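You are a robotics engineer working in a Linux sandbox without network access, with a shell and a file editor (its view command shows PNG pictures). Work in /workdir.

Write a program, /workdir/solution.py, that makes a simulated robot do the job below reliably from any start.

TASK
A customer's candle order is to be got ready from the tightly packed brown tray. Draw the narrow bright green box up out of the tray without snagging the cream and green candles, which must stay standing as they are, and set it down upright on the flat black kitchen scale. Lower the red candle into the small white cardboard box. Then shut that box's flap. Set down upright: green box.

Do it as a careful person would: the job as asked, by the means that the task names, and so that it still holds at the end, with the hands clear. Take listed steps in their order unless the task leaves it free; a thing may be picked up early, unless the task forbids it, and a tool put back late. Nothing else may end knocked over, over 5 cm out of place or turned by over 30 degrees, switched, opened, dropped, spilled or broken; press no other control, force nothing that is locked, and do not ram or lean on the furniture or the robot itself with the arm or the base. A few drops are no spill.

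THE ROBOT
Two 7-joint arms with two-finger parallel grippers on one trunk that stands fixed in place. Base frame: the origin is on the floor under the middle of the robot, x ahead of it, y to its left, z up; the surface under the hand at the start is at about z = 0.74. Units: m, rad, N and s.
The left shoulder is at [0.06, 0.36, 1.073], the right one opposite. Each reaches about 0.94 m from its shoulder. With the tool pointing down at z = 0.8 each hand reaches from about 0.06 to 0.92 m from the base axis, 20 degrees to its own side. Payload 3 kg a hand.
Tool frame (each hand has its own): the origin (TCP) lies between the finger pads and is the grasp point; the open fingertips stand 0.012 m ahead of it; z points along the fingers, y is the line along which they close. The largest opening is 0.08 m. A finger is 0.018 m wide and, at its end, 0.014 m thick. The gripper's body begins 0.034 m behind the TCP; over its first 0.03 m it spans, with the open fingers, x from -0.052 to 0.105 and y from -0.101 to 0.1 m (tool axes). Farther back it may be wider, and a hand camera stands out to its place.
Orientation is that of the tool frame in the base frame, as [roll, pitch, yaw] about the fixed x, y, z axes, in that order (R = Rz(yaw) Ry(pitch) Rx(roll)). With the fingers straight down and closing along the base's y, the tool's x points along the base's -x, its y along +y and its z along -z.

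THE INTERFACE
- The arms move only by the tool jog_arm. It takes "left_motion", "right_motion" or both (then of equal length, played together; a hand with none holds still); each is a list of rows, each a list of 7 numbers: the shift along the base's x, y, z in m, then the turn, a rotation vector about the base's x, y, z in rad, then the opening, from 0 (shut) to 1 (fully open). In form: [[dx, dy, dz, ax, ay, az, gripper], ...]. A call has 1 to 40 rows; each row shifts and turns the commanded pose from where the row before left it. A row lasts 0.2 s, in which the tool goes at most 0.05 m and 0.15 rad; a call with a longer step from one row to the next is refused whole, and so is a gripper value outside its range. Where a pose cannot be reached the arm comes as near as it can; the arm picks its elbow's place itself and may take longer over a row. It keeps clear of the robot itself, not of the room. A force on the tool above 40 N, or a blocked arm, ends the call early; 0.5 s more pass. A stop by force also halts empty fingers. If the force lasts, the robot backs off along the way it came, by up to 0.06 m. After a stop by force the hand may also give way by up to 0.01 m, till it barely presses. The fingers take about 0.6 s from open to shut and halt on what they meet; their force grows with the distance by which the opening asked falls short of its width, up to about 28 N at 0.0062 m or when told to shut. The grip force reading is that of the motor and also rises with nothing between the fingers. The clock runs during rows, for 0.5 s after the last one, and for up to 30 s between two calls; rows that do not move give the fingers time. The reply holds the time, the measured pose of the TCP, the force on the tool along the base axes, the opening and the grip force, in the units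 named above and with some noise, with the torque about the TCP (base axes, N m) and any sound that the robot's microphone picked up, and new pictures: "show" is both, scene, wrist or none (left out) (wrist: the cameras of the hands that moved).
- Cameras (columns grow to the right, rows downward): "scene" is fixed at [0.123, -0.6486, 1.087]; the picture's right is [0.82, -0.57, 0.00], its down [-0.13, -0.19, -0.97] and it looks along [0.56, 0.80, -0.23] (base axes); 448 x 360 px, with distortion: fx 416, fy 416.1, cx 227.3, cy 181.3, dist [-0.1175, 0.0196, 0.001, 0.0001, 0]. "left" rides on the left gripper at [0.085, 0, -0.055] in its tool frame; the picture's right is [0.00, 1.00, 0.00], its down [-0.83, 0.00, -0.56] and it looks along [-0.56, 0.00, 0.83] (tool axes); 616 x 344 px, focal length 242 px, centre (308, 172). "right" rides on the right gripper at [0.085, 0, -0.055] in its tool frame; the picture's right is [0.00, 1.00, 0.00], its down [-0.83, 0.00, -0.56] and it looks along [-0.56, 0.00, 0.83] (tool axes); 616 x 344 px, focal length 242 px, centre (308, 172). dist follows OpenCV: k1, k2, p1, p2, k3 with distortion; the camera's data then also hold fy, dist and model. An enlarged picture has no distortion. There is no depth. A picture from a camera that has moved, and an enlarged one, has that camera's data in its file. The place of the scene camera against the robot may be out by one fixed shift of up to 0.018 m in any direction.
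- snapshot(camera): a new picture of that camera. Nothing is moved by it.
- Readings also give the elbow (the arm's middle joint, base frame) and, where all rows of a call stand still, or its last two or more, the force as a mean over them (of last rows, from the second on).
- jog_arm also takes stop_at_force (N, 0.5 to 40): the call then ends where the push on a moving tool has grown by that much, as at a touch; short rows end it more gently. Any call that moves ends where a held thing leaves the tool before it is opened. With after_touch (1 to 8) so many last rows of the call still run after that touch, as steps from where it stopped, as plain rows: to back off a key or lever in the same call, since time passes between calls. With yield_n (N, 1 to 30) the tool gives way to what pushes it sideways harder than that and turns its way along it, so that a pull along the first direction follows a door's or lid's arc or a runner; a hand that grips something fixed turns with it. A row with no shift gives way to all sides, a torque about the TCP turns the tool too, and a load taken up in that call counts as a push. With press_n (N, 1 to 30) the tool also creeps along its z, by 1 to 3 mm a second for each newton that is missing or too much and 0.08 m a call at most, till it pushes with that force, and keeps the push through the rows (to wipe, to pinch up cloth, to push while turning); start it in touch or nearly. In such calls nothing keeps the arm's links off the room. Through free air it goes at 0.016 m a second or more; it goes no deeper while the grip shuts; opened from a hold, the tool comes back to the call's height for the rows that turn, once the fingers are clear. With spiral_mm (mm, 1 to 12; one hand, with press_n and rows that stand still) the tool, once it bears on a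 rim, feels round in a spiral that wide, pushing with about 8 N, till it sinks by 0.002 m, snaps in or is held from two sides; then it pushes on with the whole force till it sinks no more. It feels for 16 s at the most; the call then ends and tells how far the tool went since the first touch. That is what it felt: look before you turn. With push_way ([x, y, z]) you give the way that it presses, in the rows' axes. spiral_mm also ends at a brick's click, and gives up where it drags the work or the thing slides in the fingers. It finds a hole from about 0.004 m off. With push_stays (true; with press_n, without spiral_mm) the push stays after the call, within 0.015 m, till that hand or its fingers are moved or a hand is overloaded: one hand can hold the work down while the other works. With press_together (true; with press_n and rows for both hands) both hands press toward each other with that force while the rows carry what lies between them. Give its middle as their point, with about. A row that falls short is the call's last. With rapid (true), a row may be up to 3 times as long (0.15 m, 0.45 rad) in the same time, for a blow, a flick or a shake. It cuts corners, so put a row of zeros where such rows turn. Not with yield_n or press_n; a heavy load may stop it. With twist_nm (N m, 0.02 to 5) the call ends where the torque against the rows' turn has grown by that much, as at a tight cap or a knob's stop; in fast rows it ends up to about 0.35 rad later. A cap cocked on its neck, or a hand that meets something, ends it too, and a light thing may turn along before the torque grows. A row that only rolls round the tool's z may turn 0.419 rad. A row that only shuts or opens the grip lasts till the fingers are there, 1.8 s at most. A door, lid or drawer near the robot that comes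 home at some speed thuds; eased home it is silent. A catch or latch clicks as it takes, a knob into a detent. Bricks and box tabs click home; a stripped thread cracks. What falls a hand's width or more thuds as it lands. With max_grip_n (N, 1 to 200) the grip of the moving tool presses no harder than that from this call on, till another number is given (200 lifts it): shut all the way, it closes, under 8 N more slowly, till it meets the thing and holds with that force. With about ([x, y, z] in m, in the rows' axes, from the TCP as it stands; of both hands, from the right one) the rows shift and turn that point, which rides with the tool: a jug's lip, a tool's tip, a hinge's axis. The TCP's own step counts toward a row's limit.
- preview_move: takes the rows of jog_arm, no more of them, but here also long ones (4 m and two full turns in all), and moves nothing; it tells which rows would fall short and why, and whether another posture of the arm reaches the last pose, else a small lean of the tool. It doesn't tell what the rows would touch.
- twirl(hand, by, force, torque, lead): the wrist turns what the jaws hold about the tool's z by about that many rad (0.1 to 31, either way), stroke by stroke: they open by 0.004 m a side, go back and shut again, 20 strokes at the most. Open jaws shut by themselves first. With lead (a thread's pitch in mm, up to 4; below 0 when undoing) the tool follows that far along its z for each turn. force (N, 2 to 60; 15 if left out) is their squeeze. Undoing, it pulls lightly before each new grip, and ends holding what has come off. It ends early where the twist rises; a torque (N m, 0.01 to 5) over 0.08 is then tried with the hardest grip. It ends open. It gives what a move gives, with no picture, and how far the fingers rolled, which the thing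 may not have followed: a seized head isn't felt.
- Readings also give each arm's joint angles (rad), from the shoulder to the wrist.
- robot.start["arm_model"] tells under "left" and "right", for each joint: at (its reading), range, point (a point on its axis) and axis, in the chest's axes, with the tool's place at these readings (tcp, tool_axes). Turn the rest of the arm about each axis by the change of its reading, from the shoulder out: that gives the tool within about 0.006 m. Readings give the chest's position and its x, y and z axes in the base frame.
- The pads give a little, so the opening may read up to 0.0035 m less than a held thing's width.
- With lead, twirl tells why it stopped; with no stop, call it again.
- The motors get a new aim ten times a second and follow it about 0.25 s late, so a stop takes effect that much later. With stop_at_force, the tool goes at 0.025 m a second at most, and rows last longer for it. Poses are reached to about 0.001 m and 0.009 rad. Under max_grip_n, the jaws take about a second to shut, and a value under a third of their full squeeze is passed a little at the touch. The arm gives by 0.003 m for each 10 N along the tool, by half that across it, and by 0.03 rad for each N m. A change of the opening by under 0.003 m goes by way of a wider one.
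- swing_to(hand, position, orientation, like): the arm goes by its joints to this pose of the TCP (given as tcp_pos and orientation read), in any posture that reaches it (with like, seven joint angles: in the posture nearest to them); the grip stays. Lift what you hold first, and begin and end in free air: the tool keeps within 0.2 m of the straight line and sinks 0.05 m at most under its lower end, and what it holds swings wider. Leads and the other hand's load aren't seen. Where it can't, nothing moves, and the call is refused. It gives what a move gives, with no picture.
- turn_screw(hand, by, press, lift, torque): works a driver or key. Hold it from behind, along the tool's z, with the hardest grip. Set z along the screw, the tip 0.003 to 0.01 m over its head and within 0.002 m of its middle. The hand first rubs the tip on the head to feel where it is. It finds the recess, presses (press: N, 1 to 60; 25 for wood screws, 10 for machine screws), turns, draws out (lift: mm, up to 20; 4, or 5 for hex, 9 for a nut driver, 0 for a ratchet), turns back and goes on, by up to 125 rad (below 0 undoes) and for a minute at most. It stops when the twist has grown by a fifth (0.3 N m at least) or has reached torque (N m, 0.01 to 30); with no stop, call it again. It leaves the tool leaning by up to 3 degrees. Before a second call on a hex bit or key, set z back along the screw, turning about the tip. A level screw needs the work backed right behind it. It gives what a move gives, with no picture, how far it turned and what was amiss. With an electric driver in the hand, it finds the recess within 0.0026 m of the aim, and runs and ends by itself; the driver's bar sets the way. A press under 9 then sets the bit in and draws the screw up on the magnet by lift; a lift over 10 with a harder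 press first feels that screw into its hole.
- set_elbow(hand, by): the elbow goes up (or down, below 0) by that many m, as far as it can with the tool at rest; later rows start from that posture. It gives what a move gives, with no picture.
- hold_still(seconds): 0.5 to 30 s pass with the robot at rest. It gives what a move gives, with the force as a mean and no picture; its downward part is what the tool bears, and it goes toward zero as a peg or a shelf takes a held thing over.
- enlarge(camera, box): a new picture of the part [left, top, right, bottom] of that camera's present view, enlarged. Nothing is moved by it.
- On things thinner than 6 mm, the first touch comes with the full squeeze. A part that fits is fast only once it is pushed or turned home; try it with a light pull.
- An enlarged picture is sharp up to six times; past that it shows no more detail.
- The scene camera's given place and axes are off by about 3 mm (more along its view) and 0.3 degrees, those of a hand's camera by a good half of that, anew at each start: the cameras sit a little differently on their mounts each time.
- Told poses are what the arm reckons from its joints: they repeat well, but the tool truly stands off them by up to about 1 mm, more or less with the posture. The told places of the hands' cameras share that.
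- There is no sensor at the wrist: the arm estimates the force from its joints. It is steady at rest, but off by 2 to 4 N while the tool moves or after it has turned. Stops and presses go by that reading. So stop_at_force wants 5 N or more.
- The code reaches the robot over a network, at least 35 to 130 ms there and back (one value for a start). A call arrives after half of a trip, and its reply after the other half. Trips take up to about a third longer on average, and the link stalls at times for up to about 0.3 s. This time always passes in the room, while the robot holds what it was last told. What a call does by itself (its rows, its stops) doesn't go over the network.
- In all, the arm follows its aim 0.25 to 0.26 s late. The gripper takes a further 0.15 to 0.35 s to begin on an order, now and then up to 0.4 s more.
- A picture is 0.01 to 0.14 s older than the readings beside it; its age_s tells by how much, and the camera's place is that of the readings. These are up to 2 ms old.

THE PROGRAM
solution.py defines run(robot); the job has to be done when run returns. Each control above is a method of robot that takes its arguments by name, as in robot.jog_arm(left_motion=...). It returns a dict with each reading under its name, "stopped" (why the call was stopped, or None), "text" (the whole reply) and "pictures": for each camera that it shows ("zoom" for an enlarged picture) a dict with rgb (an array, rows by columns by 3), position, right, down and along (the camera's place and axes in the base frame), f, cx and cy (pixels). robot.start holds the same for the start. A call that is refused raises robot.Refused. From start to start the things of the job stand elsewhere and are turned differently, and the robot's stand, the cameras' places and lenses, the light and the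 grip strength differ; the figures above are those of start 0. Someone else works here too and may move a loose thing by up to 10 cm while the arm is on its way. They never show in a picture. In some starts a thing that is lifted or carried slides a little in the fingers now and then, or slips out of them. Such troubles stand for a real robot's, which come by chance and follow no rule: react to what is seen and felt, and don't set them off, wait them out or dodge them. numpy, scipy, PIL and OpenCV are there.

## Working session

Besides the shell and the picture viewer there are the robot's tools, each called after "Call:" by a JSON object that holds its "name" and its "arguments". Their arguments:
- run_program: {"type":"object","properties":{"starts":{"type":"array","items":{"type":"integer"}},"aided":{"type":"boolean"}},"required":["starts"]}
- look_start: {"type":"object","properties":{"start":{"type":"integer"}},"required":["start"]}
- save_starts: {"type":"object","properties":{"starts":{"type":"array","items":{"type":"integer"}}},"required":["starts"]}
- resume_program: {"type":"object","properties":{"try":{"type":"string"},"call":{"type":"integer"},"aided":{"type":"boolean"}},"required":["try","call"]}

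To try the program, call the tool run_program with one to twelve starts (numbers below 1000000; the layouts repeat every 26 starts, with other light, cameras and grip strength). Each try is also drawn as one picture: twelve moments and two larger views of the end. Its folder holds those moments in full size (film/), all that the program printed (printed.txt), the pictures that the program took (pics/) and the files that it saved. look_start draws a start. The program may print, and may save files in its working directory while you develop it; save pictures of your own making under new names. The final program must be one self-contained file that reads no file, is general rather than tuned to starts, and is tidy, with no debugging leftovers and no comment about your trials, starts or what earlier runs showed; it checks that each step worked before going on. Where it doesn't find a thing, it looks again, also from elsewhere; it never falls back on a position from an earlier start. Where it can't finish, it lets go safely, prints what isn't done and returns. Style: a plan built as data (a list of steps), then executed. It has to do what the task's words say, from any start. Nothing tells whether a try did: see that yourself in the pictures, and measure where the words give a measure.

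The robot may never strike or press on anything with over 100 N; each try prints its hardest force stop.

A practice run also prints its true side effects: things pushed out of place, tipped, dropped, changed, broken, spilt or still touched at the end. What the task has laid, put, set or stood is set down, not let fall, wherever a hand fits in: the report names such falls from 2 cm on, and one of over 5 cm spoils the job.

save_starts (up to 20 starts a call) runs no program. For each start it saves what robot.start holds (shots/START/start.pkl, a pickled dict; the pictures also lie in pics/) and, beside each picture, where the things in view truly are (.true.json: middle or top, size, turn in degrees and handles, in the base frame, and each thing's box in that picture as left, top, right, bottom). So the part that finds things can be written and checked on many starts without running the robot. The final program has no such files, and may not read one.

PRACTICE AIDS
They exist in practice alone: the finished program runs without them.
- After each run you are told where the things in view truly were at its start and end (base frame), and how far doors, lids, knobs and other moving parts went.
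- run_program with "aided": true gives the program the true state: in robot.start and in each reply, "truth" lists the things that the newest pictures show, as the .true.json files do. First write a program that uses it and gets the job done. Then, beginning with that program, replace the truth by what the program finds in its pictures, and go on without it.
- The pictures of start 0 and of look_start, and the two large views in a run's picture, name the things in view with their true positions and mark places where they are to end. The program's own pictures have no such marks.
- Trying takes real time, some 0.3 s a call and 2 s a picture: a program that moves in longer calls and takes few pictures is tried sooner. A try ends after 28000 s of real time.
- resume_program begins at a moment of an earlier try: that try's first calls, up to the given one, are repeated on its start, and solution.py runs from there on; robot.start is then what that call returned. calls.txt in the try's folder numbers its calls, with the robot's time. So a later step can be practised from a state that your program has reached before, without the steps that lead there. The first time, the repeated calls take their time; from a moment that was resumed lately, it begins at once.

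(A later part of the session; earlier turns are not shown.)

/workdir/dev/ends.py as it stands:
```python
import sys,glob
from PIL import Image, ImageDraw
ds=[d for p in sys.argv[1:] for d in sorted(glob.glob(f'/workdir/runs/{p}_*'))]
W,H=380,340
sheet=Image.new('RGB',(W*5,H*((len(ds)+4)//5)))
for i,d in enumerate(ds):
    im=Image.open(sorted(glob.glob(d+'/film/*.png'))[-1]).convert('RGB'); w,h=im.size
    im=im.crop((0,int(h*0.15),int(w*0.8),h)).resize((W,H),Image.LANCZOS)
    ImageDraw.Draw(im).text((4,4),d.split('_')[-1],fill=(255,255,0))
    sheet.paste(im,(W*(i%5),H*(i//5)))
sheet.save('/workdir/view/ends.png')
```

Call:
{"name": "run_program", "arguments": {"starts": [70,71,72,73,74,75,76,77]}}

```text
start 70: the program ran to its end; ended at 127 s after 76 calls; force stops 0; side effects: none; picture: runs/019_start70/film.png
truly, at the start (base frame, m): box of tea lights middle [0.71, -0.09, 0.826], turned -90.0 degrees; kitchen scale middle [0.48, -0.2, 0.749], turned 0.0 degrees; red pillar candle middle [0.71, 0.035, 0.779], turned -90.0 degrees; small white box inside top [0.445, 0.115, 0.743], turned -82.0 degrees; small white box front flap middle [0.4, 0.109, 0.864], turned to 92.0 degrees (shut 0.0, open 150.0); cream pillar candle middle [0.621, 0.04, 0.789], turned 33.0 degrees; cream pillar candle middle [0.793, -0.022, 0.789], turned -167.0 degrees; sewing machine winder spindle middle [0.64, 0.354, 1.046], turned to -0.0 degrees (shut 0.0, open 360.0); sewing machine bobbin winder middle [0.64, 0.362, 1.043], slid to 0.0 (shut 0.0, open 0.012); sewing machine stitch dial middle [0.587, 0.373, 0.98], turned to 0.0 degrees (shut 0.0, open 144.0); sewing machine hand wheel middle [0.665, 0.291, 0.98], turned to -0.0 degrees (shut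 0.0, open 360.0); sewing machine reverse button middle [0.597, 0.331, 0.875], slid to -0.0 (shut 0.0, open 0.003); sewing machine start and stop button middle [0.594, 0.376, 0.875], slid to -0.0 (shut 0.0, open 0.003); small brown carton left flap middle [0.677, 0.275, 0.885], turned to 100.1 degrees (shut 0.0, open 150.0); sewing machine middle [0.644, 0.496, 0.908], turned -86.0 degrees; sewing machine power switch middle [0.622, 0.295, 0.825], slid to 0.0 (shut 0.0, open 0.014)
truly, at the end (base frame, m): box of tea lights middle [0.483, -0.205, 0.84], turned -93.0 degrees; kitchen scale middle [0.48, -0.2, 0.749], turned 0.0 degrees; red pillar candle middle [0.447, 0.114, 0.778], turned 140.0 degrees; small white box front flap middle [0.437, 0.113, 0.832], turned to -0.0 degrees (shut 0.0, open 150.0); cream pillar candle middle [0.621, 0.04, 0.789], turned 33.0 degrees; cream pillar candle middle [0.793, -0.022, 0.789], turned -167.0 degrees; sewing machine stitch dial middle [0.587, 0.373, 0.98], turned to 0.0 degrees (shut 0.0, open 144.0); sewing machine bobbin winder middle [0.64, 0.362, 1.043], slid to 0.0 (shut 0.0, open 0.012); sewing machine hand wheel middle [0.665, 0.291, 0.98], turned to -0.0 degrees (shut 0.0, open 360.0); sewing machine start and stop button middle [0.594, 0.376, 0.875], slid to -0.0 (shut 0.0, open 0.003); small brown carton left flap middle [0.677, 0.275, 0.885], turned to 100.1 degrees (shut 0.0, open 150.0); sewing machine middle [0.644, 0.496, 0.908], turned -86.0 degrees; sewing machine plug middle [0.483, 0.403, 0.761], turned 20.0 degrees; kitchen scale tare button middle [0.535, -0.286, 0.759], slid to -0.0 (shut 0.0, open 0.002); keyboard Z key middle [0.573, -0.342, 0.759], slid to -0.0 (shut 0.0, open 0.003); keyboard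 X key middle [0.573, -0.361, 0.759], slid to -0.0 (shut 0.0, open 0.003)
truly, parts that move: small white box front flap turns from 0 (shut) to 150 (open) degrees: 92 at the start, -0 to 92 on the way, -0 at the end; sewing machine winder spindle turns from 0 (shut) to 360 (open) degrees: -0 at the start, -0 to -0 on the way, -0 at the end; sewing machine bobbin winder slides from 0 (shut) to 12 (open) mm: 0 at the start, 0 to 0 on the way, 0 at the end; sewing machine stitch dial turns from 0 (shut) to 144 (open) degrees: 0 at the start, 0 to 0 on the way, 0 at the end; sewing machine hand wheel turns from 0 (shut) to 360 (open) degrees: -0 at the start, -0 to -0 on the way, -0 at the end; sewing machine reverse button slides from 0 (shut) to 3 (open) mm: -0 at the start, -0 to -0 on the way, -0 at the end; sewing machine start and stop button slides from 0 (shut) to 3 (open) mm: -0 at the start, -0 to -0 on the way, -0 at the end; small brown carton left flap turns from 0 (shut) to 150 (open) degrees: 100.1 at the start, 100.1 to 100.1 on the way, 100.1 at the end
done: the green box stands on the scale, the red candle is in the white box, its flap is shut

start 71: the program ran to its end; ended at 194 s after 114 calls; force stops 0; side effects: none; picture: runs/019_start71/film.png
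truly, at the start (base frame, m): box of tea lights middle [0.71, -0.09, 0.826], turned -90.0 degrees; kitchen scale middle [0.48, -0.2, 0.749], turned 0.0 degrees; red pillar candle middle [0.71, 0.035, 0.779], turned -90.0 degrees; small white box inside top [0.445, 0.115, 0.743], turned -82.0 degrees; small white box front flap middle [0.4, 0.109, 0.864], turned to 92.0 degrees (shut 0.0, open 150.0); cream pillar candle middle [0.615, -0.029, 0.789], turned -85.0 degrees; cream pillar candle middle [0.778, -0.04, 0.789], turned -90.0 degrees; sewing machine winder spindle middle [0.64, 0.354, 1.046], turned to -0.0 degrees (shut 0.0, open 360.0); sewing machine hand wheel middle [0.665, 0.291, 0.98], turned to -0.0 degrees (shut 0.0, open 360.0); sewing machine bobbin winder middle [0.64, 0.362, 1.043], slid to 0.0 (shut 0.0, open 0.012); sewing machine stitch dial middle [0.587, 0.373, 0.98], turned to 0.0 degrees (shut 0.0, open 144.0); small brown carton left flap middle [0.677, 0.275, 0.885], turned to 100.1 degrees (shut 0.0, open 150.0); sewing machine reverse button middle [0.597, 0.331, 0.875], slid to -0.0 (shut 0.0, open 0.003); sewing machine start and stop button middle [0.594, 0.376, 0.875], slid to -0.0 (shut 0.0, open 0.003); sewing machine power switch middle [0.622, 0.295, 0.825], slid to 0.0 (shut 0.0, open 0.014); sewing machine middle [0.644, 0.496, 0.908], turned -86.0 degrees
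truly, at the end (base frame, m): box of tea lights middle [0.482, -0.202, 0.84], turned -93.0 degrees; kitchen scale middle [0.48, -0.2, 0.749], turned 0.0 degrees; red pillar candle middle [0.448, 0.115, 0.778], turned 100.0 degrees; small white box front flap middle [0.437, 0.113, 0.832], turned to -0.0 degrees (shut 0.0, open 150.0); cream pillar candle middle [0.615, -0.029, 0.789], turned -85.0 degrees; cream pillar candle middle [0.778, -0.04, 0.789], turned -90.0 degrees; sewing machine stitch dial middle [0.587, 0.373, 0.98], turned to 0.0 degrees (shut 0.0, open 144.0); sewing machine winder spindle middle [0.64, 0.354, 1.046], turned to -0.0 degrees (shut 0.0, open 360.0); sewing machine bobbin winder middle [0.64, 0.362, 1.043], slid to 0.0 (shut 0.0, open 0.012); sewing machine reverse button middle [0.597, 0.331, 0.875], slid to -0.0 (shut 0.0, open 0.003); sewing machine start and stop button middle [0.594, 0.376, 0.875], slid to -0.0 (shut 0.0, open 0.003); small brown carton left flap middle [0.677, 0.275, 0.885], turned to 100.1 degrees (shut 0.0, open 150.0); sewing machine middle [0.644, 0.496, 0.908], turned -86.0 degrees; sewing machine plug middle [0.483, 0.403, 0.761], turned 20.0 degrees; kitchen scale tare button middle [0.535, -0.286, 0.759], slid to -0.0 (shut 0.0, open 0.002); keyboard Z key middle [0.573, -0.342, 0.759], slid to -0.0 (shut 0.0, open 0.003)
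truly, parts that move: small white box front flap turns from 0 (shut) to 150 (open) degrees: 92 at the start, -0 to 92 on the way, -0 at the end; sewing machine winder spindle turns from 0 (shut) to 360 (open) degrees: -0 at the start, -0 to -0 on the way, -0 at the end; sewing machine hand wheel turns from 0 (shut) to 360 (open) degrees: -0 at the start, -0 to -0 on the way, -0 at the end; sewing machine bobbin winder slides from 0 (shut) to 12 (open) mm: 0 at the start, 0 to 0 on the way, 0 at the end; sewing machine stitch dial turns from 0 (shut) to 144 (open) degrees: 0 at the start, 0 to 0 on the way, 0 at the end; small brown carton left flap turns from 0 (shut) to 150 (open) degrees: 100.1 at the start, 100.1 to 100.1 on the way, 100.1 at the end; sewing machine reverse button slides from 0 (shut) to 3 (open) mm: -0 at the start, -0 to -0 on the way, -0 at the end; sewing machine start and stop button slides from 0 (shut) to 3 (open) mm: -0 at the start, -0 to -0 on the way, -0 at the end
draw the green box up out of the tray: the green box has slid in the fingers
draw the green box up out of the tray: the green box has slid in the fingers
done: the green box stands on the scale, the red candle is in the white box, its flap is shut

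start 72: the program ran to its end; ended at 125 s after 76 calls; force stops 0; side effects: none; picture: runs/019_start72/film.png
truly, at the start (base frame, m): box of tea lights middle [0.76, -0.09, 0.826], turned -90.0 degrees; kitchen scale middle [0.53, -0.2, 0.749], turned 0.0 degrees; red pillar candle middle [0.76, 0.035, 0.779], turned -90.0 degrees; small white box inside top [0.495, 0.115, 0.743], turned -82.0 degrees; small white box front flap middle [0.45, 0.109, 0.864], turned to 92.0 degrees (shut 0.0, open 150.0); cream pillar candle middle [0.683, -0.01, 0.789], turned -174.0 degrees; cream pillar candle middle [0.828, -0.04, 0.789], turned -90.0 degrees; sewing machine winder spindle middle [0.69, 0.354, 1.046], turned to -0.0 degrees (shut 0.0, open 360.0); sewing machine bobbin winder middle [0.69, 0.362, 1.043], slid to 0.0 (shut 0.0, open 0.012); sewing machine stitch dial middle [0.637, 0.373, 0.98], turned to 0.0 degrees (shut 0.0, open 144.0); sewing machine hand wheel middle [0.715, 0.291, 0.98], turned to -0.0 degrees (shut 0.0, open 360.0); sewing machine reverse button middle [0.647, 0.331, 0.875], slid to -0.0 (shut 0.0, open 0.003); sewing machine start and stop button middle [0.644, 0.376, 0.875], slid to -0.0 (shut 0.0, open 0.003); small brown carton left flap middle [0.727, 0.275, 0.885], turned to 100.1 degrees (shut 0.0, open 150.0); sewing machine power switch middle [0.672, 0.295, 0.825], slid to 0.0 (shut 0.0, open 0.014); green pillar candle middle [0.692, -0.174, 0.799], turned -90.0 degrees
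truly, at the end (base frame, m): box of tea lights middle [0.534, -0.2, 0.84], turned -92.0 degrees; kitchen scale middle [0.53, -0.2, 0.749], turned 0.0 degrees; red pillar candle middle [0.495, 0.115, 0.778], turned 107.0 degrees; small white box front flap middle [0.487, 0.114, 0.832], turned to -0.0 degrees (shut 0.0, open 150.0); cream pillar candle middle [0.683, -0.01, 0.789], turned -174.0 degrees; cream pillar candle middle [0.828, -0.04, 0.789], turned -90.0 degrees; sewing machine winder spindle middle [0.69, 0.354, 1.046], turned to -0.0 degrees (shut 0.0, open 360.0); sewing machine bobbin winder middle [0.69, 0.362, 1.043], slid to 0.0 (shut 0.0, open 0.012); sewing machine hand wheel middle [0.715, 0.291, 0.98], turned to -0.0 degrees (shut 0.0, open 360.0); small brown carton left flap middle [0.727, 0.275, 0.885], turned to 100.1 degrees (shut 0.0, open 150.0); sewing machine power switch middle [0.672, 0.295, 0.825], slid to 0.0 (shut 0.0, open 0.014); sewing machine plug middle [0.533, 0.403, 0.761], turned 20.0 degrees; kitchen scale tare button middle [0.585, -0.286, 0.759], slid to -0.0 (shut 0.0, open 0.002); sewing machine middle [0.694, 0.496, 0.908], turned -86.0 degrees; keyboard Z key middle [0.623, -0.342, 0.759], slid to -0.0 (shut 0.0, open 0.003); keyboard X key middle [0.623, -0.361, 0.759], slid to -0.0 (shut 0.0, open 0.003)
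truly, parts that move: small white box front flap turns from 0 (shut) to 150 (open) degrees: 92 at the start, -0 to 92 on the way, -0 at the end; sewing machine winder spindle turns from 0 (shut) to 360 (open) degrees: -0 at the start, -0 to -0 on the way, -0 at the end; sewing machine bobbin winder slides from 0 (shut) to 12 (open) mm: 0 at the start, 0 to 0 on the way, 0 at the end; sewing machine stitch dial turns from 0 (shut) to 144 (open) degrees: 0 at the start, 0 to 0 on the way, 0 at the end; sewing machine hand wheel turns from 0 (shut) to 360 (open) degrees: -0 at the start, -0 to -0 on the way, -0 at the end; sewing machine reverse button slides from 0 (shut) to 3 (open) mm: -0 at the start, -0 to -0 on the way, -0 at the end; sewing machine start and stop button slides from 0 (shut) to 3 (open) mm: -0 at the start, -0 to -0 on the way, -0 at the end; small brown carton left flap turns from 0 (shut) to 150 (open) degrees: 100.1 at the start, 100.1 to 100.1 on the way, 100.1 at the end
done: the green box stands on the scale, the red candle is in the white box, its flap is shut

start 73: the program ran to its end; ended at 206 s after 125 calls; force stops 0; side effects: none; picture: runs/019_start73/film.png
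truly, at the start (base frame, m): box of tea lights middle [0.71, -0.14, 0.826], turned -90.0 degrees; kitchen scale middle [0.48, -0.25, 0.749], turned 0.0 degrees; red pillar candle middle [0.71, -0.015, 0.779], turned -90.0 degrees; small white box inside top [0.445, 0.065, 0.743], turned -82.0 degrees; small white box front flap middle [0.4, 0.059, 0.864], turned to 92.0 degrees (shut 0.0, open 150.0); cream pillar candle middle [0.625, -0.053, 0.789], turned 52.0 degrees; cream pillar candle middle [0.801, -0.066, 0.789], turned -84.0 degrees; sewing machine winder spindle middle [0.64, 0.304, 1.046], turned to -0.0 degrees (shut 0.0, open 360.0); sewing machine hand wheel middle [0.665, 0.241, 0.98], turned to -0.0 degrees (shut 0.0, open 360.0); sewing machine bobbin winder middle [0.64, 0.312, 1.043], slid to 0.0 (shut 0.0, open 0.012); sewing machine stitch dial middle [0.587, 0.323, 0.98], turned to 0.0 degrees (shut 0.0, open 144.0); sewing machine reverse button middle [0.597, 0.281, 0.875], slid to -0.0 (shut 0.0, open 0.003); small brown carton left flap middle [0.677, 0.225, 0.885], turned to 100.1 degrees (shut 0.0, open 150.0); sewing machine start and stop button middle [0.594, 0.326, 0.875], slid to -0.0 (shut 0.0, open 0.003); sewing machine power switch middle [0.622, 0.245, 0.825], slid to 0.0 (shut 0.0, open 0.014); green pillar candle middle [0.642, -0.224, 0.799], turned -90.0 degrees
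truly, at the end (base frame, m): box of tea lights middle [0.481, -0.252, 0.84], turned -92.0 degrees; kitchen scale middle [0.48, -0.25, 0.749], turned 0.0 degrees; red pillar candle middle [0.445, 0.066, 0.778], turned 104.0 degrees; small white box front flap middle [0.437, 0.064, 0.832], turned to -0.0 degrees (shut 0.0, open 150.0); cream pillar candle middle [0.625, -0.053, 0.789], turned 52.0 degrees; cream pillar candle middle [0.801, -0.066, 0.789], turned -84.0 degrees; sewing machine winder spindle middle [0.64, 0.304, 1.046], turned to -0.0 degrees (shut 0.0, open 360.0); sewing machine bobbin winder middle [0.64, 0.312, 1.043], slid to 0.0 (shut 0.0, open 0.012); sewing machine hand wheel middle [0.665, 0.241, 0.98], turned to -0.0 degrees (shut 0.0, open 360.0); small brown carton left flap middle [0.677, 0.225, 0.885], turned to 100.1 degrees (shut 0.0, open 150.0); sewing machine middle [0.644, 0.446, 0.908], turned -86.0 degrees; sewing machine power switch middle [0.622, 0.245, 0.825], slid to 0.0 (shut 0.0, open 0.014); sewing machine plug middle [0.483, 0.353, 0.761], turned 20.0 degrees; kitchen scale tare button middle [0.535, -0.336, 0.759], slid to -0.0 (shut 0.0, open 0.002); green pillar candle middle [0.642, -0.224, 0.799], turned -90.0 degrees; keyboard Z key middle [0.573, -0.392, 0.759], slid to -0.0 (shut 0.0, open 0.003)
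truly, parts that move: small white box front flap turns from 0 (shut) to 150 (open) degrees: 92 at the start, -0 to 92 on the way, -0 at the end; sewing machine winder spindle turns from 0 (shut) to 360 (open) degrees: -0 at the start, -0 to -0 on the way, -0 at the end; sewing machine hand wheel turns from 0 (shut) to 360 (open) degrees: -0 at the start, -0 to -0 on the way, -0 at the end; sewing machine bobbin winder slides from 0 (shut) to 12 (open) mm: 0 at the start, 0 to 0 on the way, 0 at the end; sewing machine stitch dial turns from 0 (shut) to 144 (open) degrees: 0 at the start, 0 to 0 on the way, 0 at the end; sewing machine reverse button slides from 0 (shut) to 3 (open) mm: -0 at the start, -0 to -0 on the way, -0 at the end; small brown carton left flap turns from 0 (shut) to 150 (open) degrees: 100.1 at the start, 100.1 to 100.1 on the way, 100.1 at the end; sewing machine start and stop button slides from 0 (shut) to 3 (open) mm: -0 at the start, -0 to -0 on the way, -0 at the end
draw the green box up out of the tray: the green box has slipped out of the fingers
draw the green box up out of the tray: the green box has slipped out of the fingers
lift the red candle: the red candle has slipped out of the fingers
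done: the green box stands on the scale, the red candle is in the white box, its flap is shut

start 74: the program ran to its end; ended at 123 s after 76 calls; force stops 0; side effects: none; picture: runs/019_start74/film.png
truly, at the start (base frame, m): box of tea lights middle [0.71, -0.09, 0.826], turned -90.0 degrees; kitchen scale middle [0.48, -0.2, 0.749], turned 0.0 degrees; red pillar candle middle [0.71, 0.035, 0.779], turned -90.0 degrees; small white box inside top [0.445, 0.115, 0.743], turned -82.0 degrees; small white box front flap middle [0.4, 0.109, 0.864], turned to 92.0 degrees (shut 0.0, open 150.0); cream pillar candle middle [0.617, 0.021, 0.789], turned -137.0 degrees; cream pillar candle middle [0.795, 0.005, 0.789], turned 140.0 degrees; sewing machine stitch dial middle [0.587, 0.373, 0.98], turned to 0.0 degrees (shut 0.0, open 144.0); sewing machine winder spindle middle [0.64, 0.354, 1.046], turned to -0.0 degrees (shut 0.0, open 360.0); sewing machine hand wheel middle [0.665, 0.291, 0.98], turned to -0.0 degrees (shut 0.0, open 360.0); sewing machine bobbin winder middle [0.64, 0.362, 1.043], slid to 0.0 (shut 0.0, open 0.012); sewing machine reverse button middle [0.597, 0.331, 0.875], slid to -0.0 (shut 0.0, open 0.003); sewing machine start and stop button middle [0.594, 0.376, 0.875], slid to -0.0 (shut 0.0, open 0.003); small white box middle [0.445, 0.115, 0.782], turned -82.0 degrees; small brown carton left flap middle [0.677, 0.275, 0.885], turned to 100.1 degrees (shut 0.0, open 150.0); sewing machine power switch middle [0.622, 0.295, 0.825], slid to 0.0 (shut 0.0, open 0.014)
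truly, at the end (base frame, m): box of tea lights middle [0.483, -0.205, 0.84], turned -93.0 degrees; kitchen scale middle [0.48, -0.2, 0.749], turned 0.0 degrees; red pillar candle middle [0.447, 0.114, 0.778], turned 128.0 degrees; small white box front flap middle [0.437, 0.114, 0.832], turned to -0.0 degrees (shut 0.0, open 150.0); cream pillar candle middle [0.617, 0.021, 0.789], turned -137.0 degrees; cream pillar candle middle [0.795, 0.005, 0.789], turned 140.0 degrees; sewing machine stitch dial middle [0.587, 0.373, 0.98], turned to 0.0 degrees (shut 0.0, open 144.0); sewing machine winder spindle middle [0.64, 0.354, 1.046], turned to -0.0 degrees (shut 0.0, open 360.0); sewing machine bobbin winder middle [0.64, 0.362, 1.043], slid to 0.0 (shut 0.0, open 0.012); sewing machine reverse button middle [0.597, 0.331, 0.875], slid to -0.0 (shut 0.0, open 0.003); sewing machine start and stop button middle [0.594, 0.376, 0.875], slid to -0.0 (shut 0.0, open 0.003); small brown carton left flap middle [0.677, 0.275, 0.885], turned to 100.1 degrees (shut 0.0, open 150.0); sewing machine middle [0.644, 0.496, 0.908], turned -86.0 degrees; sewing machine plug middle [0.483, 0.403, 0.761], turned 20.0 degrees; kitchen scale tare button middle [0.535, -0.286, 0.759], slid to -0.0 (shut 0.0, open 0.002); keyboard Z key middle [0.573, -0.342, 0.759], slid to -0.0 (shut 0.0, open 0.003)
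truly, parts that move: small white box front flap turns from 0 (shut) to 150 (open) degrees: 92 at the start, -0 to 92 on the way, -0 at the end; sewing machine stitch dial turns from 0 (shut) to 144 (open) degrees: 0 at the start, 0 to 0 on the way, 0 at the end; sewing machine winder spindle turns from 0 (shut) to 360 (open) degrees: -0 at the start, -0 to -0 on the way, -0 at the end; sewing machine hand wheel turns from 0 (shut) to 360 (open) degrees: -0 at the start, -0 to -0 on the way, -0 at the end; sewing machine bobbin winder slides from 0 (shut) to 12 (open) mm: 0 at the start, 0 to 0 on the way, 0 at the end; sewing machine reverse button slides from 0 (shut) to 3 (open) mm: -0 at the start, -0 to -0 on the way, -0 at the end; sewing machine start and stop button slides from 0 (shut) to 3 (open) mm: -0 at the start, -0 to -0 on the way, -0 at the end; small brown carton left flap turns from 0 (shut) to 150 (open) degrees: 100.1 at the start, 100.1 to 100.1 on the way, 100.1 at the end
done: the green box stands on the scale, the red candle is in the white box, its flap is shut

start 75: the program ran to its end; ended at 124 s after 76 calls; force stops 0; side effects: none; picture: runs/019_start75/film.png
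truly, at the start (base frame, m): box of tea lights middle [0.76, -0.09, 0.826], turned -90.0 degrees; kitchen scale middle [0.53, -0.2, 0.749], turned 0.0 degrees; red pillar candle middle [0.76, 0.035, 0.779], turned -90.0 degrees; small white box inside top [0.495, 0.115, 0.743], turned -82.0 degrees; small white box front flap middle [0.45, 0.109, 0.864], turned to 92.0 degrees (shut 0.0, open 150.0); cream pillar candle middle [0.838, 0.056, 0.789], turned -101.0 degrees; cream pillar candle middle [0.828, -0.04, 0.789], turned -90.0 degrees; sewing machine winder spindle middle [0.69, 0.354, 1.046], turned to -0.0 degrees (shut 0.0, open 360.0); sewing machine bobbin winder middle [0.69, 0.362, 1.043], slid to 0.0 (shut 0.0, open 0.012); sewing machine hand wheel middle [0.715, 0.291, 0.98], turned to -0.0 degrees (shut 0.0, open 360.0); sewing machine stitch dial middle [0.637, 0.373, 0.98], turned to 0.0 degrees (shut 0.0, open 144.0); sewing machine reverse button middle [0.647, 0.331, 0.875], slid to -0.0 (shut 0.0, open 0.003); small brown carton left flap middle [0.727, 0.275, 0.885], turned to 100.1 degrees (shut 0.0, open 150.0); sewing machine start and stop button middle [0.644, 0.376, 0.875], slid to -0.0 (shut 0.0, open 0.003); sewing machine power switch middle [0.672, 0.295, 0.825], slid to 0.0 (shut 0.0, open 0.014); small white box middle [0.495, 0.115, 0.782], turned -82.0 degrees
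truly, at the end (base frame, m): box of tea lights middle [0.533, -0.198, 0.84], turned -92.0 degrees; kitchen scale middle [0.53, -0.2, 0.749], turned 0.0 degrees; red pillar candle middle [0.496, 0.114, 0.778], turned 98.0 degrees; small white box front flap middle [0.487, 0.114, 0.832], turned to -0.0 degrees (shut 0.0, open 150.0); cream pillar candle middle [0.838, 0.056, 0.789], turned -101.0 degrees; cream pillar candle middle [0.828, -0.04, 0.789], turned -90.0 degrees; sewing machine stitch dial middle [0.637, 0.373, 0.98], turned to 0.0 degrees (shut 0.0, open 144.0); sewing machine winder spindle middle [0.69, 0.354, 1.046], turned to -0.0 degrees (shut 0.0, open 360.0); sewing machine bobbin winder middle [0.69, 0.362, 1.043], slid to 0.0 (shut 0.0, open 0.012); sewing machine hand wheel middle [0.715, 0.291, 0.98], turned to -0.0 degrees (shut 0.0, open 360.0); small brown carton left flap middle [0.727, 0.275, 0.885], turned to 100.1 degrees (shut 0.0, open 150.0); sewing machine plug middle [0.533, 0.403, 0.761], turned 20.0 degrees; kitchen scale tare button middle [0.585, -0.286, 0.759], slid to -0.0 (shut 0.0, open 0.002); sewing machine middle [0.694, 0.496, 0.908], turned -86.0 degrees; keyboard Z key middle [0.623, -0.342, 0.759], slid to -0.0 (shut 0.0, open 0.003); keyboard X key middle [0.623, -0.361, 0.759], slid to -0.0 (shut 0.0, open 0.003)
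truly, parts that move: small white box front flap turns from 0 (shut) to 150 (open) degrees: 92 at the start, -0 to 92 on the way, -0 at the end; sewing machine winder spindle turns from 0 (shut) to 360 (open) degrees: -0 at the start, -0 to -0 on the way, -0 at the end; sewing machine bobbin winder slides from 0 (shut) to 12 (open) mm: 0 at the start, 0 to 0 on the way, 0 at the end; sewing machine hand wheel turns from 0 (shut) to 360 (open) degrees: -0 at the start, -0 to -0 on the way, -0 at the end; sewing machine stitch dial turns from 0 (shut) to 144 (open) degrees: 0 at the start, 0 to 0 on the way, 0 at the end; sewing machine reverse button slides from 0 (shut) to 3 (open) mm: -0 at the start, -0 to -0 on the way, -0 at the end; small brown carton left flap turns from 0 (shut) to 150 (open) degrees: 100.1 at the start, 100.1 to 100.1 on the way, 100.1 at the end; sewing machine start and stop button slides from 0 (shut) to 3 (open) mm: -0 at the start, -0 to -0 on the way, -0 at the end
done: the green box stands on the scale, the red candle is in the white box, its flap is shut

start 76: the program ran to its end; ended at 173 s after 108 calls; force stops 0; side effects: none; picture: runs/019_start76/film.png
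truly, at the start (base frame, m): box of tea lights middle [0.71, -0.09, 0.826], turned -90.0 degrees; kitchen scale middle [0.48, -0.2, 0.749], turned 0.0 degrees; red pillar candle middle [0.71, 0.035, 0.779], turned -90.0 degrees; small white box inside top [0.445, 0.115, 0.743], turned -82.0 degrees; small white box front flap middle [0.4, 0.109, 0.864], turned to 92.0 degrees (shut 0.0, open 150.0); cream pillar candle middle [0.642, -0.04, 0.789], turned -90.0 degrees; cream pillar candle middle [0.802, 0.017, 0.789], turned -93.0 degrees; sewing machine stitch dial middle [0.587, 0.373, 0.98], turned to 0.0 degrees (shut 0.0, open 144.0); sewing machine hand wheel middle [0.665, 0.291, 0.98], turned to -0.0 degrees (shut 0.0, open 360.0); sewing machine reverse button middle [0.597, 0.331, 0.875], slid to -0.0 (shut 0.0, open 0.003); sewing machine start and stop button middle [0.594, 0.376, 0.875], slid to -0.0 (shut 0.0, open 0.003); small brown carton left flap middle [0.677, 0.275, 0.885], turned to 100.1 degrees (shut 0.0, open 150.0); sewing machine power switch middle [0.622, 0.295, 0.825], slid to 0.0 (shut 0.0, open 0.014); sewing machine middle [0.644, 0.496, 0.908], turned -86.0 degrees; green pillar candle middle [0.642, -0.174, 0.799], turned -90.0 degrees; sewing machine plug middle [0.483, 0.403, 0.761], turned 20.0 degrees
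truly, at the end (base frame, m): box of tea lights middle [0.48, -0.199, 0.84], turned -92.0 degrees; kitchen scale middle [0.48, -0.2, 0.749], turned 0.0 degrees; red pillar candle middle [0.445, 0.114, 0.778], turned 91.0 degrees; small white box front flap middle [0.437, 0.113, 0.832], turned to -0.0 degrees (shut 0.0, open 150.0); cream pillar candle middle [0.642, -0.04, 0.789], turned -90.0 degrees; cream pillar candle middle [0.802, 0.017, 0.789], turned -93.0 degrees; sewing machine middle [0.644, 0.496, 0.908], turned -86.0 degrees; sewing machine plug middle [0.483, 0.403, 0.761], turned 20.0 degrees; kitchen scale tare button middle [0.535, -0.286, 0.759], slid to -0.0 (shut 0.0, open 0.002); keyboard Z key middle [0.573, -0.342, 0.759], slid to -0.0 (shut 0.0, open 0.003); keyboard X key middle [0.573, -0.361, 0.759], slid to -0.0 (shut 0.0, open 0.003); keyboard C key middle [0.573, -0.38, 0.759], slid to -0.0 (shut 0.0, open 0.003); keyboard space bar middle [0.553, -0.423, 0.759], slid to -0.0 (shut 0.0, open 0.003); keyboard A key middle [0.593, -0.338, 0.759], slid to -0.0 (shut 0.0, open 0.003); keyboard V key middle [0.574, -0.399, 0.759], slid to -0.0 (shut 0.0, open 0.003); keyboard S key middle [0.593, -0.357, 0.759], slid to -0.0 (shut 0.0, open 0.003)
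truly, parts that move: small white box front flap turns from 0 (shut) to 150 (open) degrees: 92 at the start, -0 to 92 on the way, -0 at the end; sewing machine stitch dial turns from 0 (shut) to 144 (open) degrees: 0 at the start, 0 to 0 on the way, 0 at the end; sewing machine hand wheel turns from 0 (shut) to 360 (open) degrees: -0 at the start, -0 to -0 on the way, -0 at the end; sewing machine reverse button slides from 0 (shut) to 3 (open) mm: -0 at the start, -0 to -0 on the way, -0 at the end; sewing machine start and stop button slides from 0 (shut) to 3 (open) mm: -0 at the start, -0 to -0 on the way, -0 at the end; small brown carton left flap turns from 0 (shut) to 150 (open) degrees: 100.1 at the start, 100.1 to 100.1 on the way, 100.1 at the end; sewing machine power switch slides from 0 (shut) to 14 (open) mm: 0 at the start, 0 to 0 on the way, 0 at the end; keyboard 1 key slides from 0 (shut) to 3 (open) mm: -0 at the start, -0 to -0 on the way, -0 at the end
draw the green box up out of the tray: the green box has slipped out of the fingers
draw the green box up out of the tray: the green box has slipped out of the fingers
done: the green box stands on the scale, the red candle is in the white box, its flap is shut

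start 77: the program ran to its end; ended at 130 s after 76 calls; force stops 0; side effects: none; picture: runs/019_start77/film.png
truly, at the start (base frame, m): box of tea lights middle [0.71, -0.04, 0.826], turned -90.0 degrees; kitchen scale middle [0.48, -0.15, 0.749], turned 0.0 degrees; red pillar candle middle [0.71, 0.085, 0.779], turned -90.0 degrees; small white box front flap middle [0.4, 0.159, 0.864], turned to 92.0 degrees (shut 0.0, open 150.0); cream pillar candle middle [0.628, 0.052, 0.789], turned 101.0 degrees; cream pillar candle middle [0.795, 0.083, 0.789], turned -21.0 degrees; sewing machine winder spindle middle [0.64, 0.404, 1.046], turned to -0.0 degrees (shut 0.0, open 360.0); sewing machine bobbin winder middle [0.64, 0.412, 1.043], slid to 0.0 (shut 0.0, open 0.012); sewing machine stitch dial middle [0.587, 0.423, 0.98], turned to 0.0 degrees (shut 0.0, open 144.0); sewing machine hand wheel middle [0.665, 0.341, 0.98], turned to -0.0 degrees (shut 0.0, open 360.0); sewing machine reverse button middle [0.597, 0.381, 0.875], slid to -0.0 (shut 0.0, open 0.003); small brown carton left flap middle [0.677, 0.325, 0.885], turned to 100.1 degrees (shut 0.0, open 150.0); sewing machine start and stop button middle [0.594, 0.426, 0.875], slid to -0.0 (shut 0.0, open 0.003); sewing machine power switch middle [0.622, 0.345, 0.825], slid to 0.0 (shut 0.0, open 0.014); sewing machine middle [0.644, 0.546, 0.908], turned -86.0 degrees; small brown carton middle [0.681, 0.261, 0.79], turned -86.0 degrees
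truly, at the end (base frame, m): box of tea lights middle [0.485, -0.153, 0.84], turned -92.0 degrees; kitchen scale middle [0.48, -0.15, 0.749], turned 0.0 degrees; red pillar candle middle [0.446, 0.166, 0.778], turned 113.0 degrees; small white box front flap middle [0.437, 0.164, 0.832], turned to -0.0 degrees (shut 0.0, open 150.0); cream pillar candle middle [0.628, 0.052, 0.789], turned 101.0 degrees; cream pillar candle middle [0.795, 0.083, 0.789], turned -21.0 degrees; sewing machine winder spindle middle [0.64, 0.404, 1.046], turned to -0.0 degrees (shut 0.0, open 360.0); sewing machine stitch dial middle [0.587, 0.423, 0.98], turned to 0.0 degrees (shut 0.0, open 144.0); sewing machine bobbin winder middle [0.64, 0.412, 1.043], slid to 0.0 (shut 0.0, open 0.012); sewing machine reverse button middle [0.597, 0.381, 0.875], slid to -0.0 (shut 0.0, open 0.003); sewing machine start and stop button middle [0.594, 0.426, 0.875], slid to -0.0 (shut 0.0, open 0.003); small brown carton left flap middle [0.677, 0.325, 0.885], turned to 100.1 degrees (shut 0.0, open 150.0); computer tower disc tray middle [0.526, -0.665, 1.064], slid to 0.0 (shut 0.0, open 0.14); sewing machine power switch middle [0.622, 0.345, 0.825], slid to 0.0 (shut 0.0, open 0.014); small white box middle [0.445, 0.165, 0.782], turned -82.0 degrees; keyboard space bar middle [0.553, -0.373, 0.759], slid to -0.0 (shut 0.0, open 0.003)
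truly, parts that move: small white box front flap turns from 0 (shut) to 150 (open) degrees: 92 at the start, -0 to 92 on the way, -0 at the end; sewing machine winder spindle turns from 0 (shut) to 360 (open) degrees: -0 at the start, -0 to -0 on the way, -0 at the end; sewing machine bobbin winder slides from 0 (shut) to 12 (open) mm: 0 at the start, 0 to 0 on the way, 0 at the end; sewing machine stitch dial turns from 0 (shut) to 144 (open) degrees: 0 at the start, 0 to 0 on the way, 0 at the end; sewing machine hand wheel turns from 0 (shut) to 360 (open) degrees: -0 at the start, -0 to -0 on the way, -0 at the end; sewing machine reverse button slides from 0 (shut) to 3 (open) mm: -0 at the start, -0 to -0 on the way, -0 at the end; small brown carton left flap turns from 0 (shut) to 150 (open) degrees: 100.1 at the start, 100.1 to 100.1 on the way, 100.1 at the end; sewing machine start and stop button slides from 0 (shut) to 3 (open) mm: -0 at the start, -0 to -0 on the way, -0 at the end
done: the green box stands on the scale, the red candle is in the white box, its flap is shut
```

```bash
cd /workdir && sed -i 's/W,H=380,340/W,H=330,290/' dev/ends.py && python3 dev/ends.py 018 019 && for d in runs/01[789]_*; do cmp -s solution.py $d/solution.py || echo "differs: $d"; done; grep -v "^done" runs/01[789]_*/printed.txt | sed 's/runs.//; s/.printed.txt//' | sort | uniq -c; grep -c "^done" runs/01[789]_*/printed.txt | grep -c ":1"; grep -n "open(\|truth\|NOTE\|DEV\|pickle\|start [0-9]" solution.py; grep -n "#" solution.py | grep -v "\-\-\-\-" | cut -c1-130
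```

```text
      1 017_start55:draw the green box up out of the tray: the green box has slid in the fingers
      2 017_start56:draw the green box up out of the tray: the green box has slid in the fingers
      2 018_start62:lift the red candle: the red candle has slid in the fingers
      1 018_start62:lift the red candle: the red candle has slipped out of the fingers
      2 019_start71:draw the green box up out of the tray: the green box has slid in the fingers
      2 019_start73:draw the green box up out of the tray: the green box has slipped out of the fingers
      1 019_start73:lift the red candle: the red candle has slipped out of the fingers
      2 019_start76:draw the green box up out of the tray: the green box has slipped out of the fingers
26
17:# The things of the job (m).
37:# The hand (m, tool axes) and the arm.
52:# Colours: ranges of hue (degrees), saturation and value.
346:# A camera that sits a little off on its mount sees things slightly larger or smaller.
600:# Where each hand's camera surveys the table from, one place after the other: x, y and tilt.
740:# This lean keeps the back of the hand off the open flap; the depth leaves the wick clear of the palm.
744:# Points on the underside of the open hand: palm, the block behind it, camera and fingers.
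812:    # Wide open, a finger would land on the tray's rim: narrow the grip for the last of the way.
847:    # The palm has to stay above the rim, and so has the fingers' flare when they are far apart.
916:# After a setback the plan goes on at `again`, or repeats the step if a hand still has its load.
grep: warning: stray \ before -
grep: warning: stray \ before -
grep: warning: stray \ before -
```

View /workdir/view/ends.png

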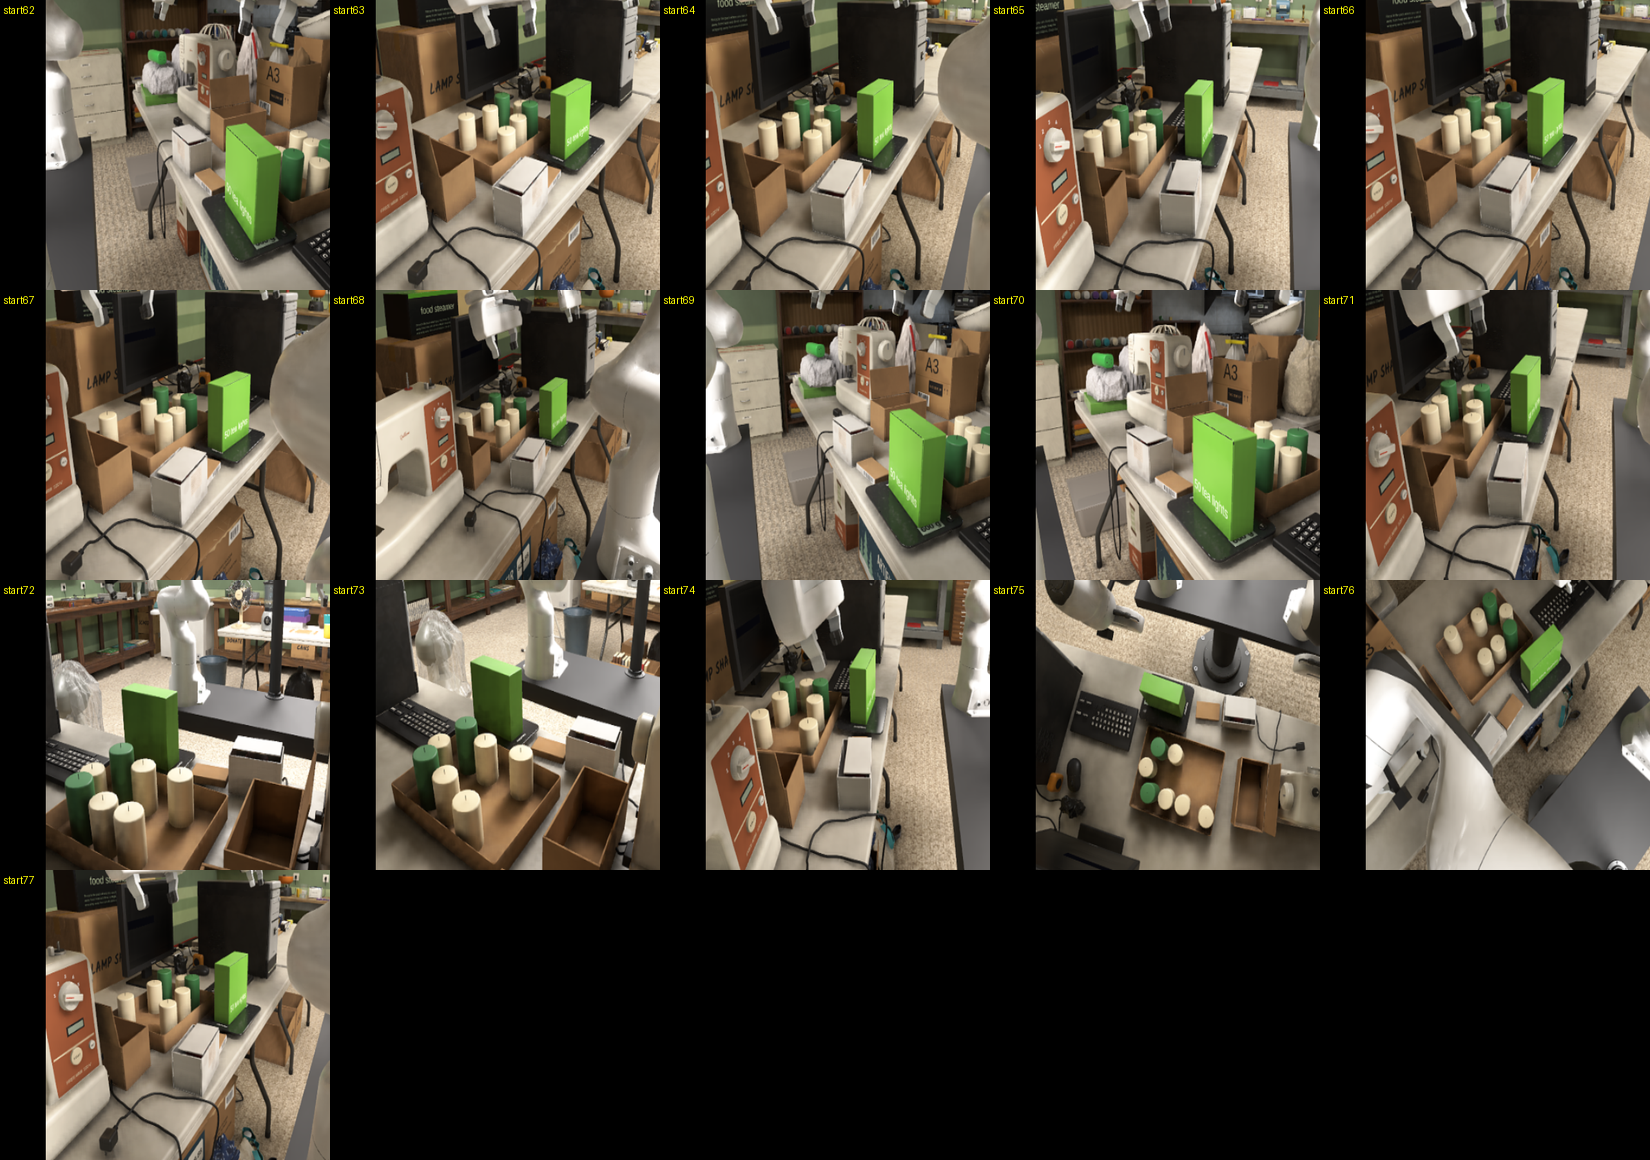

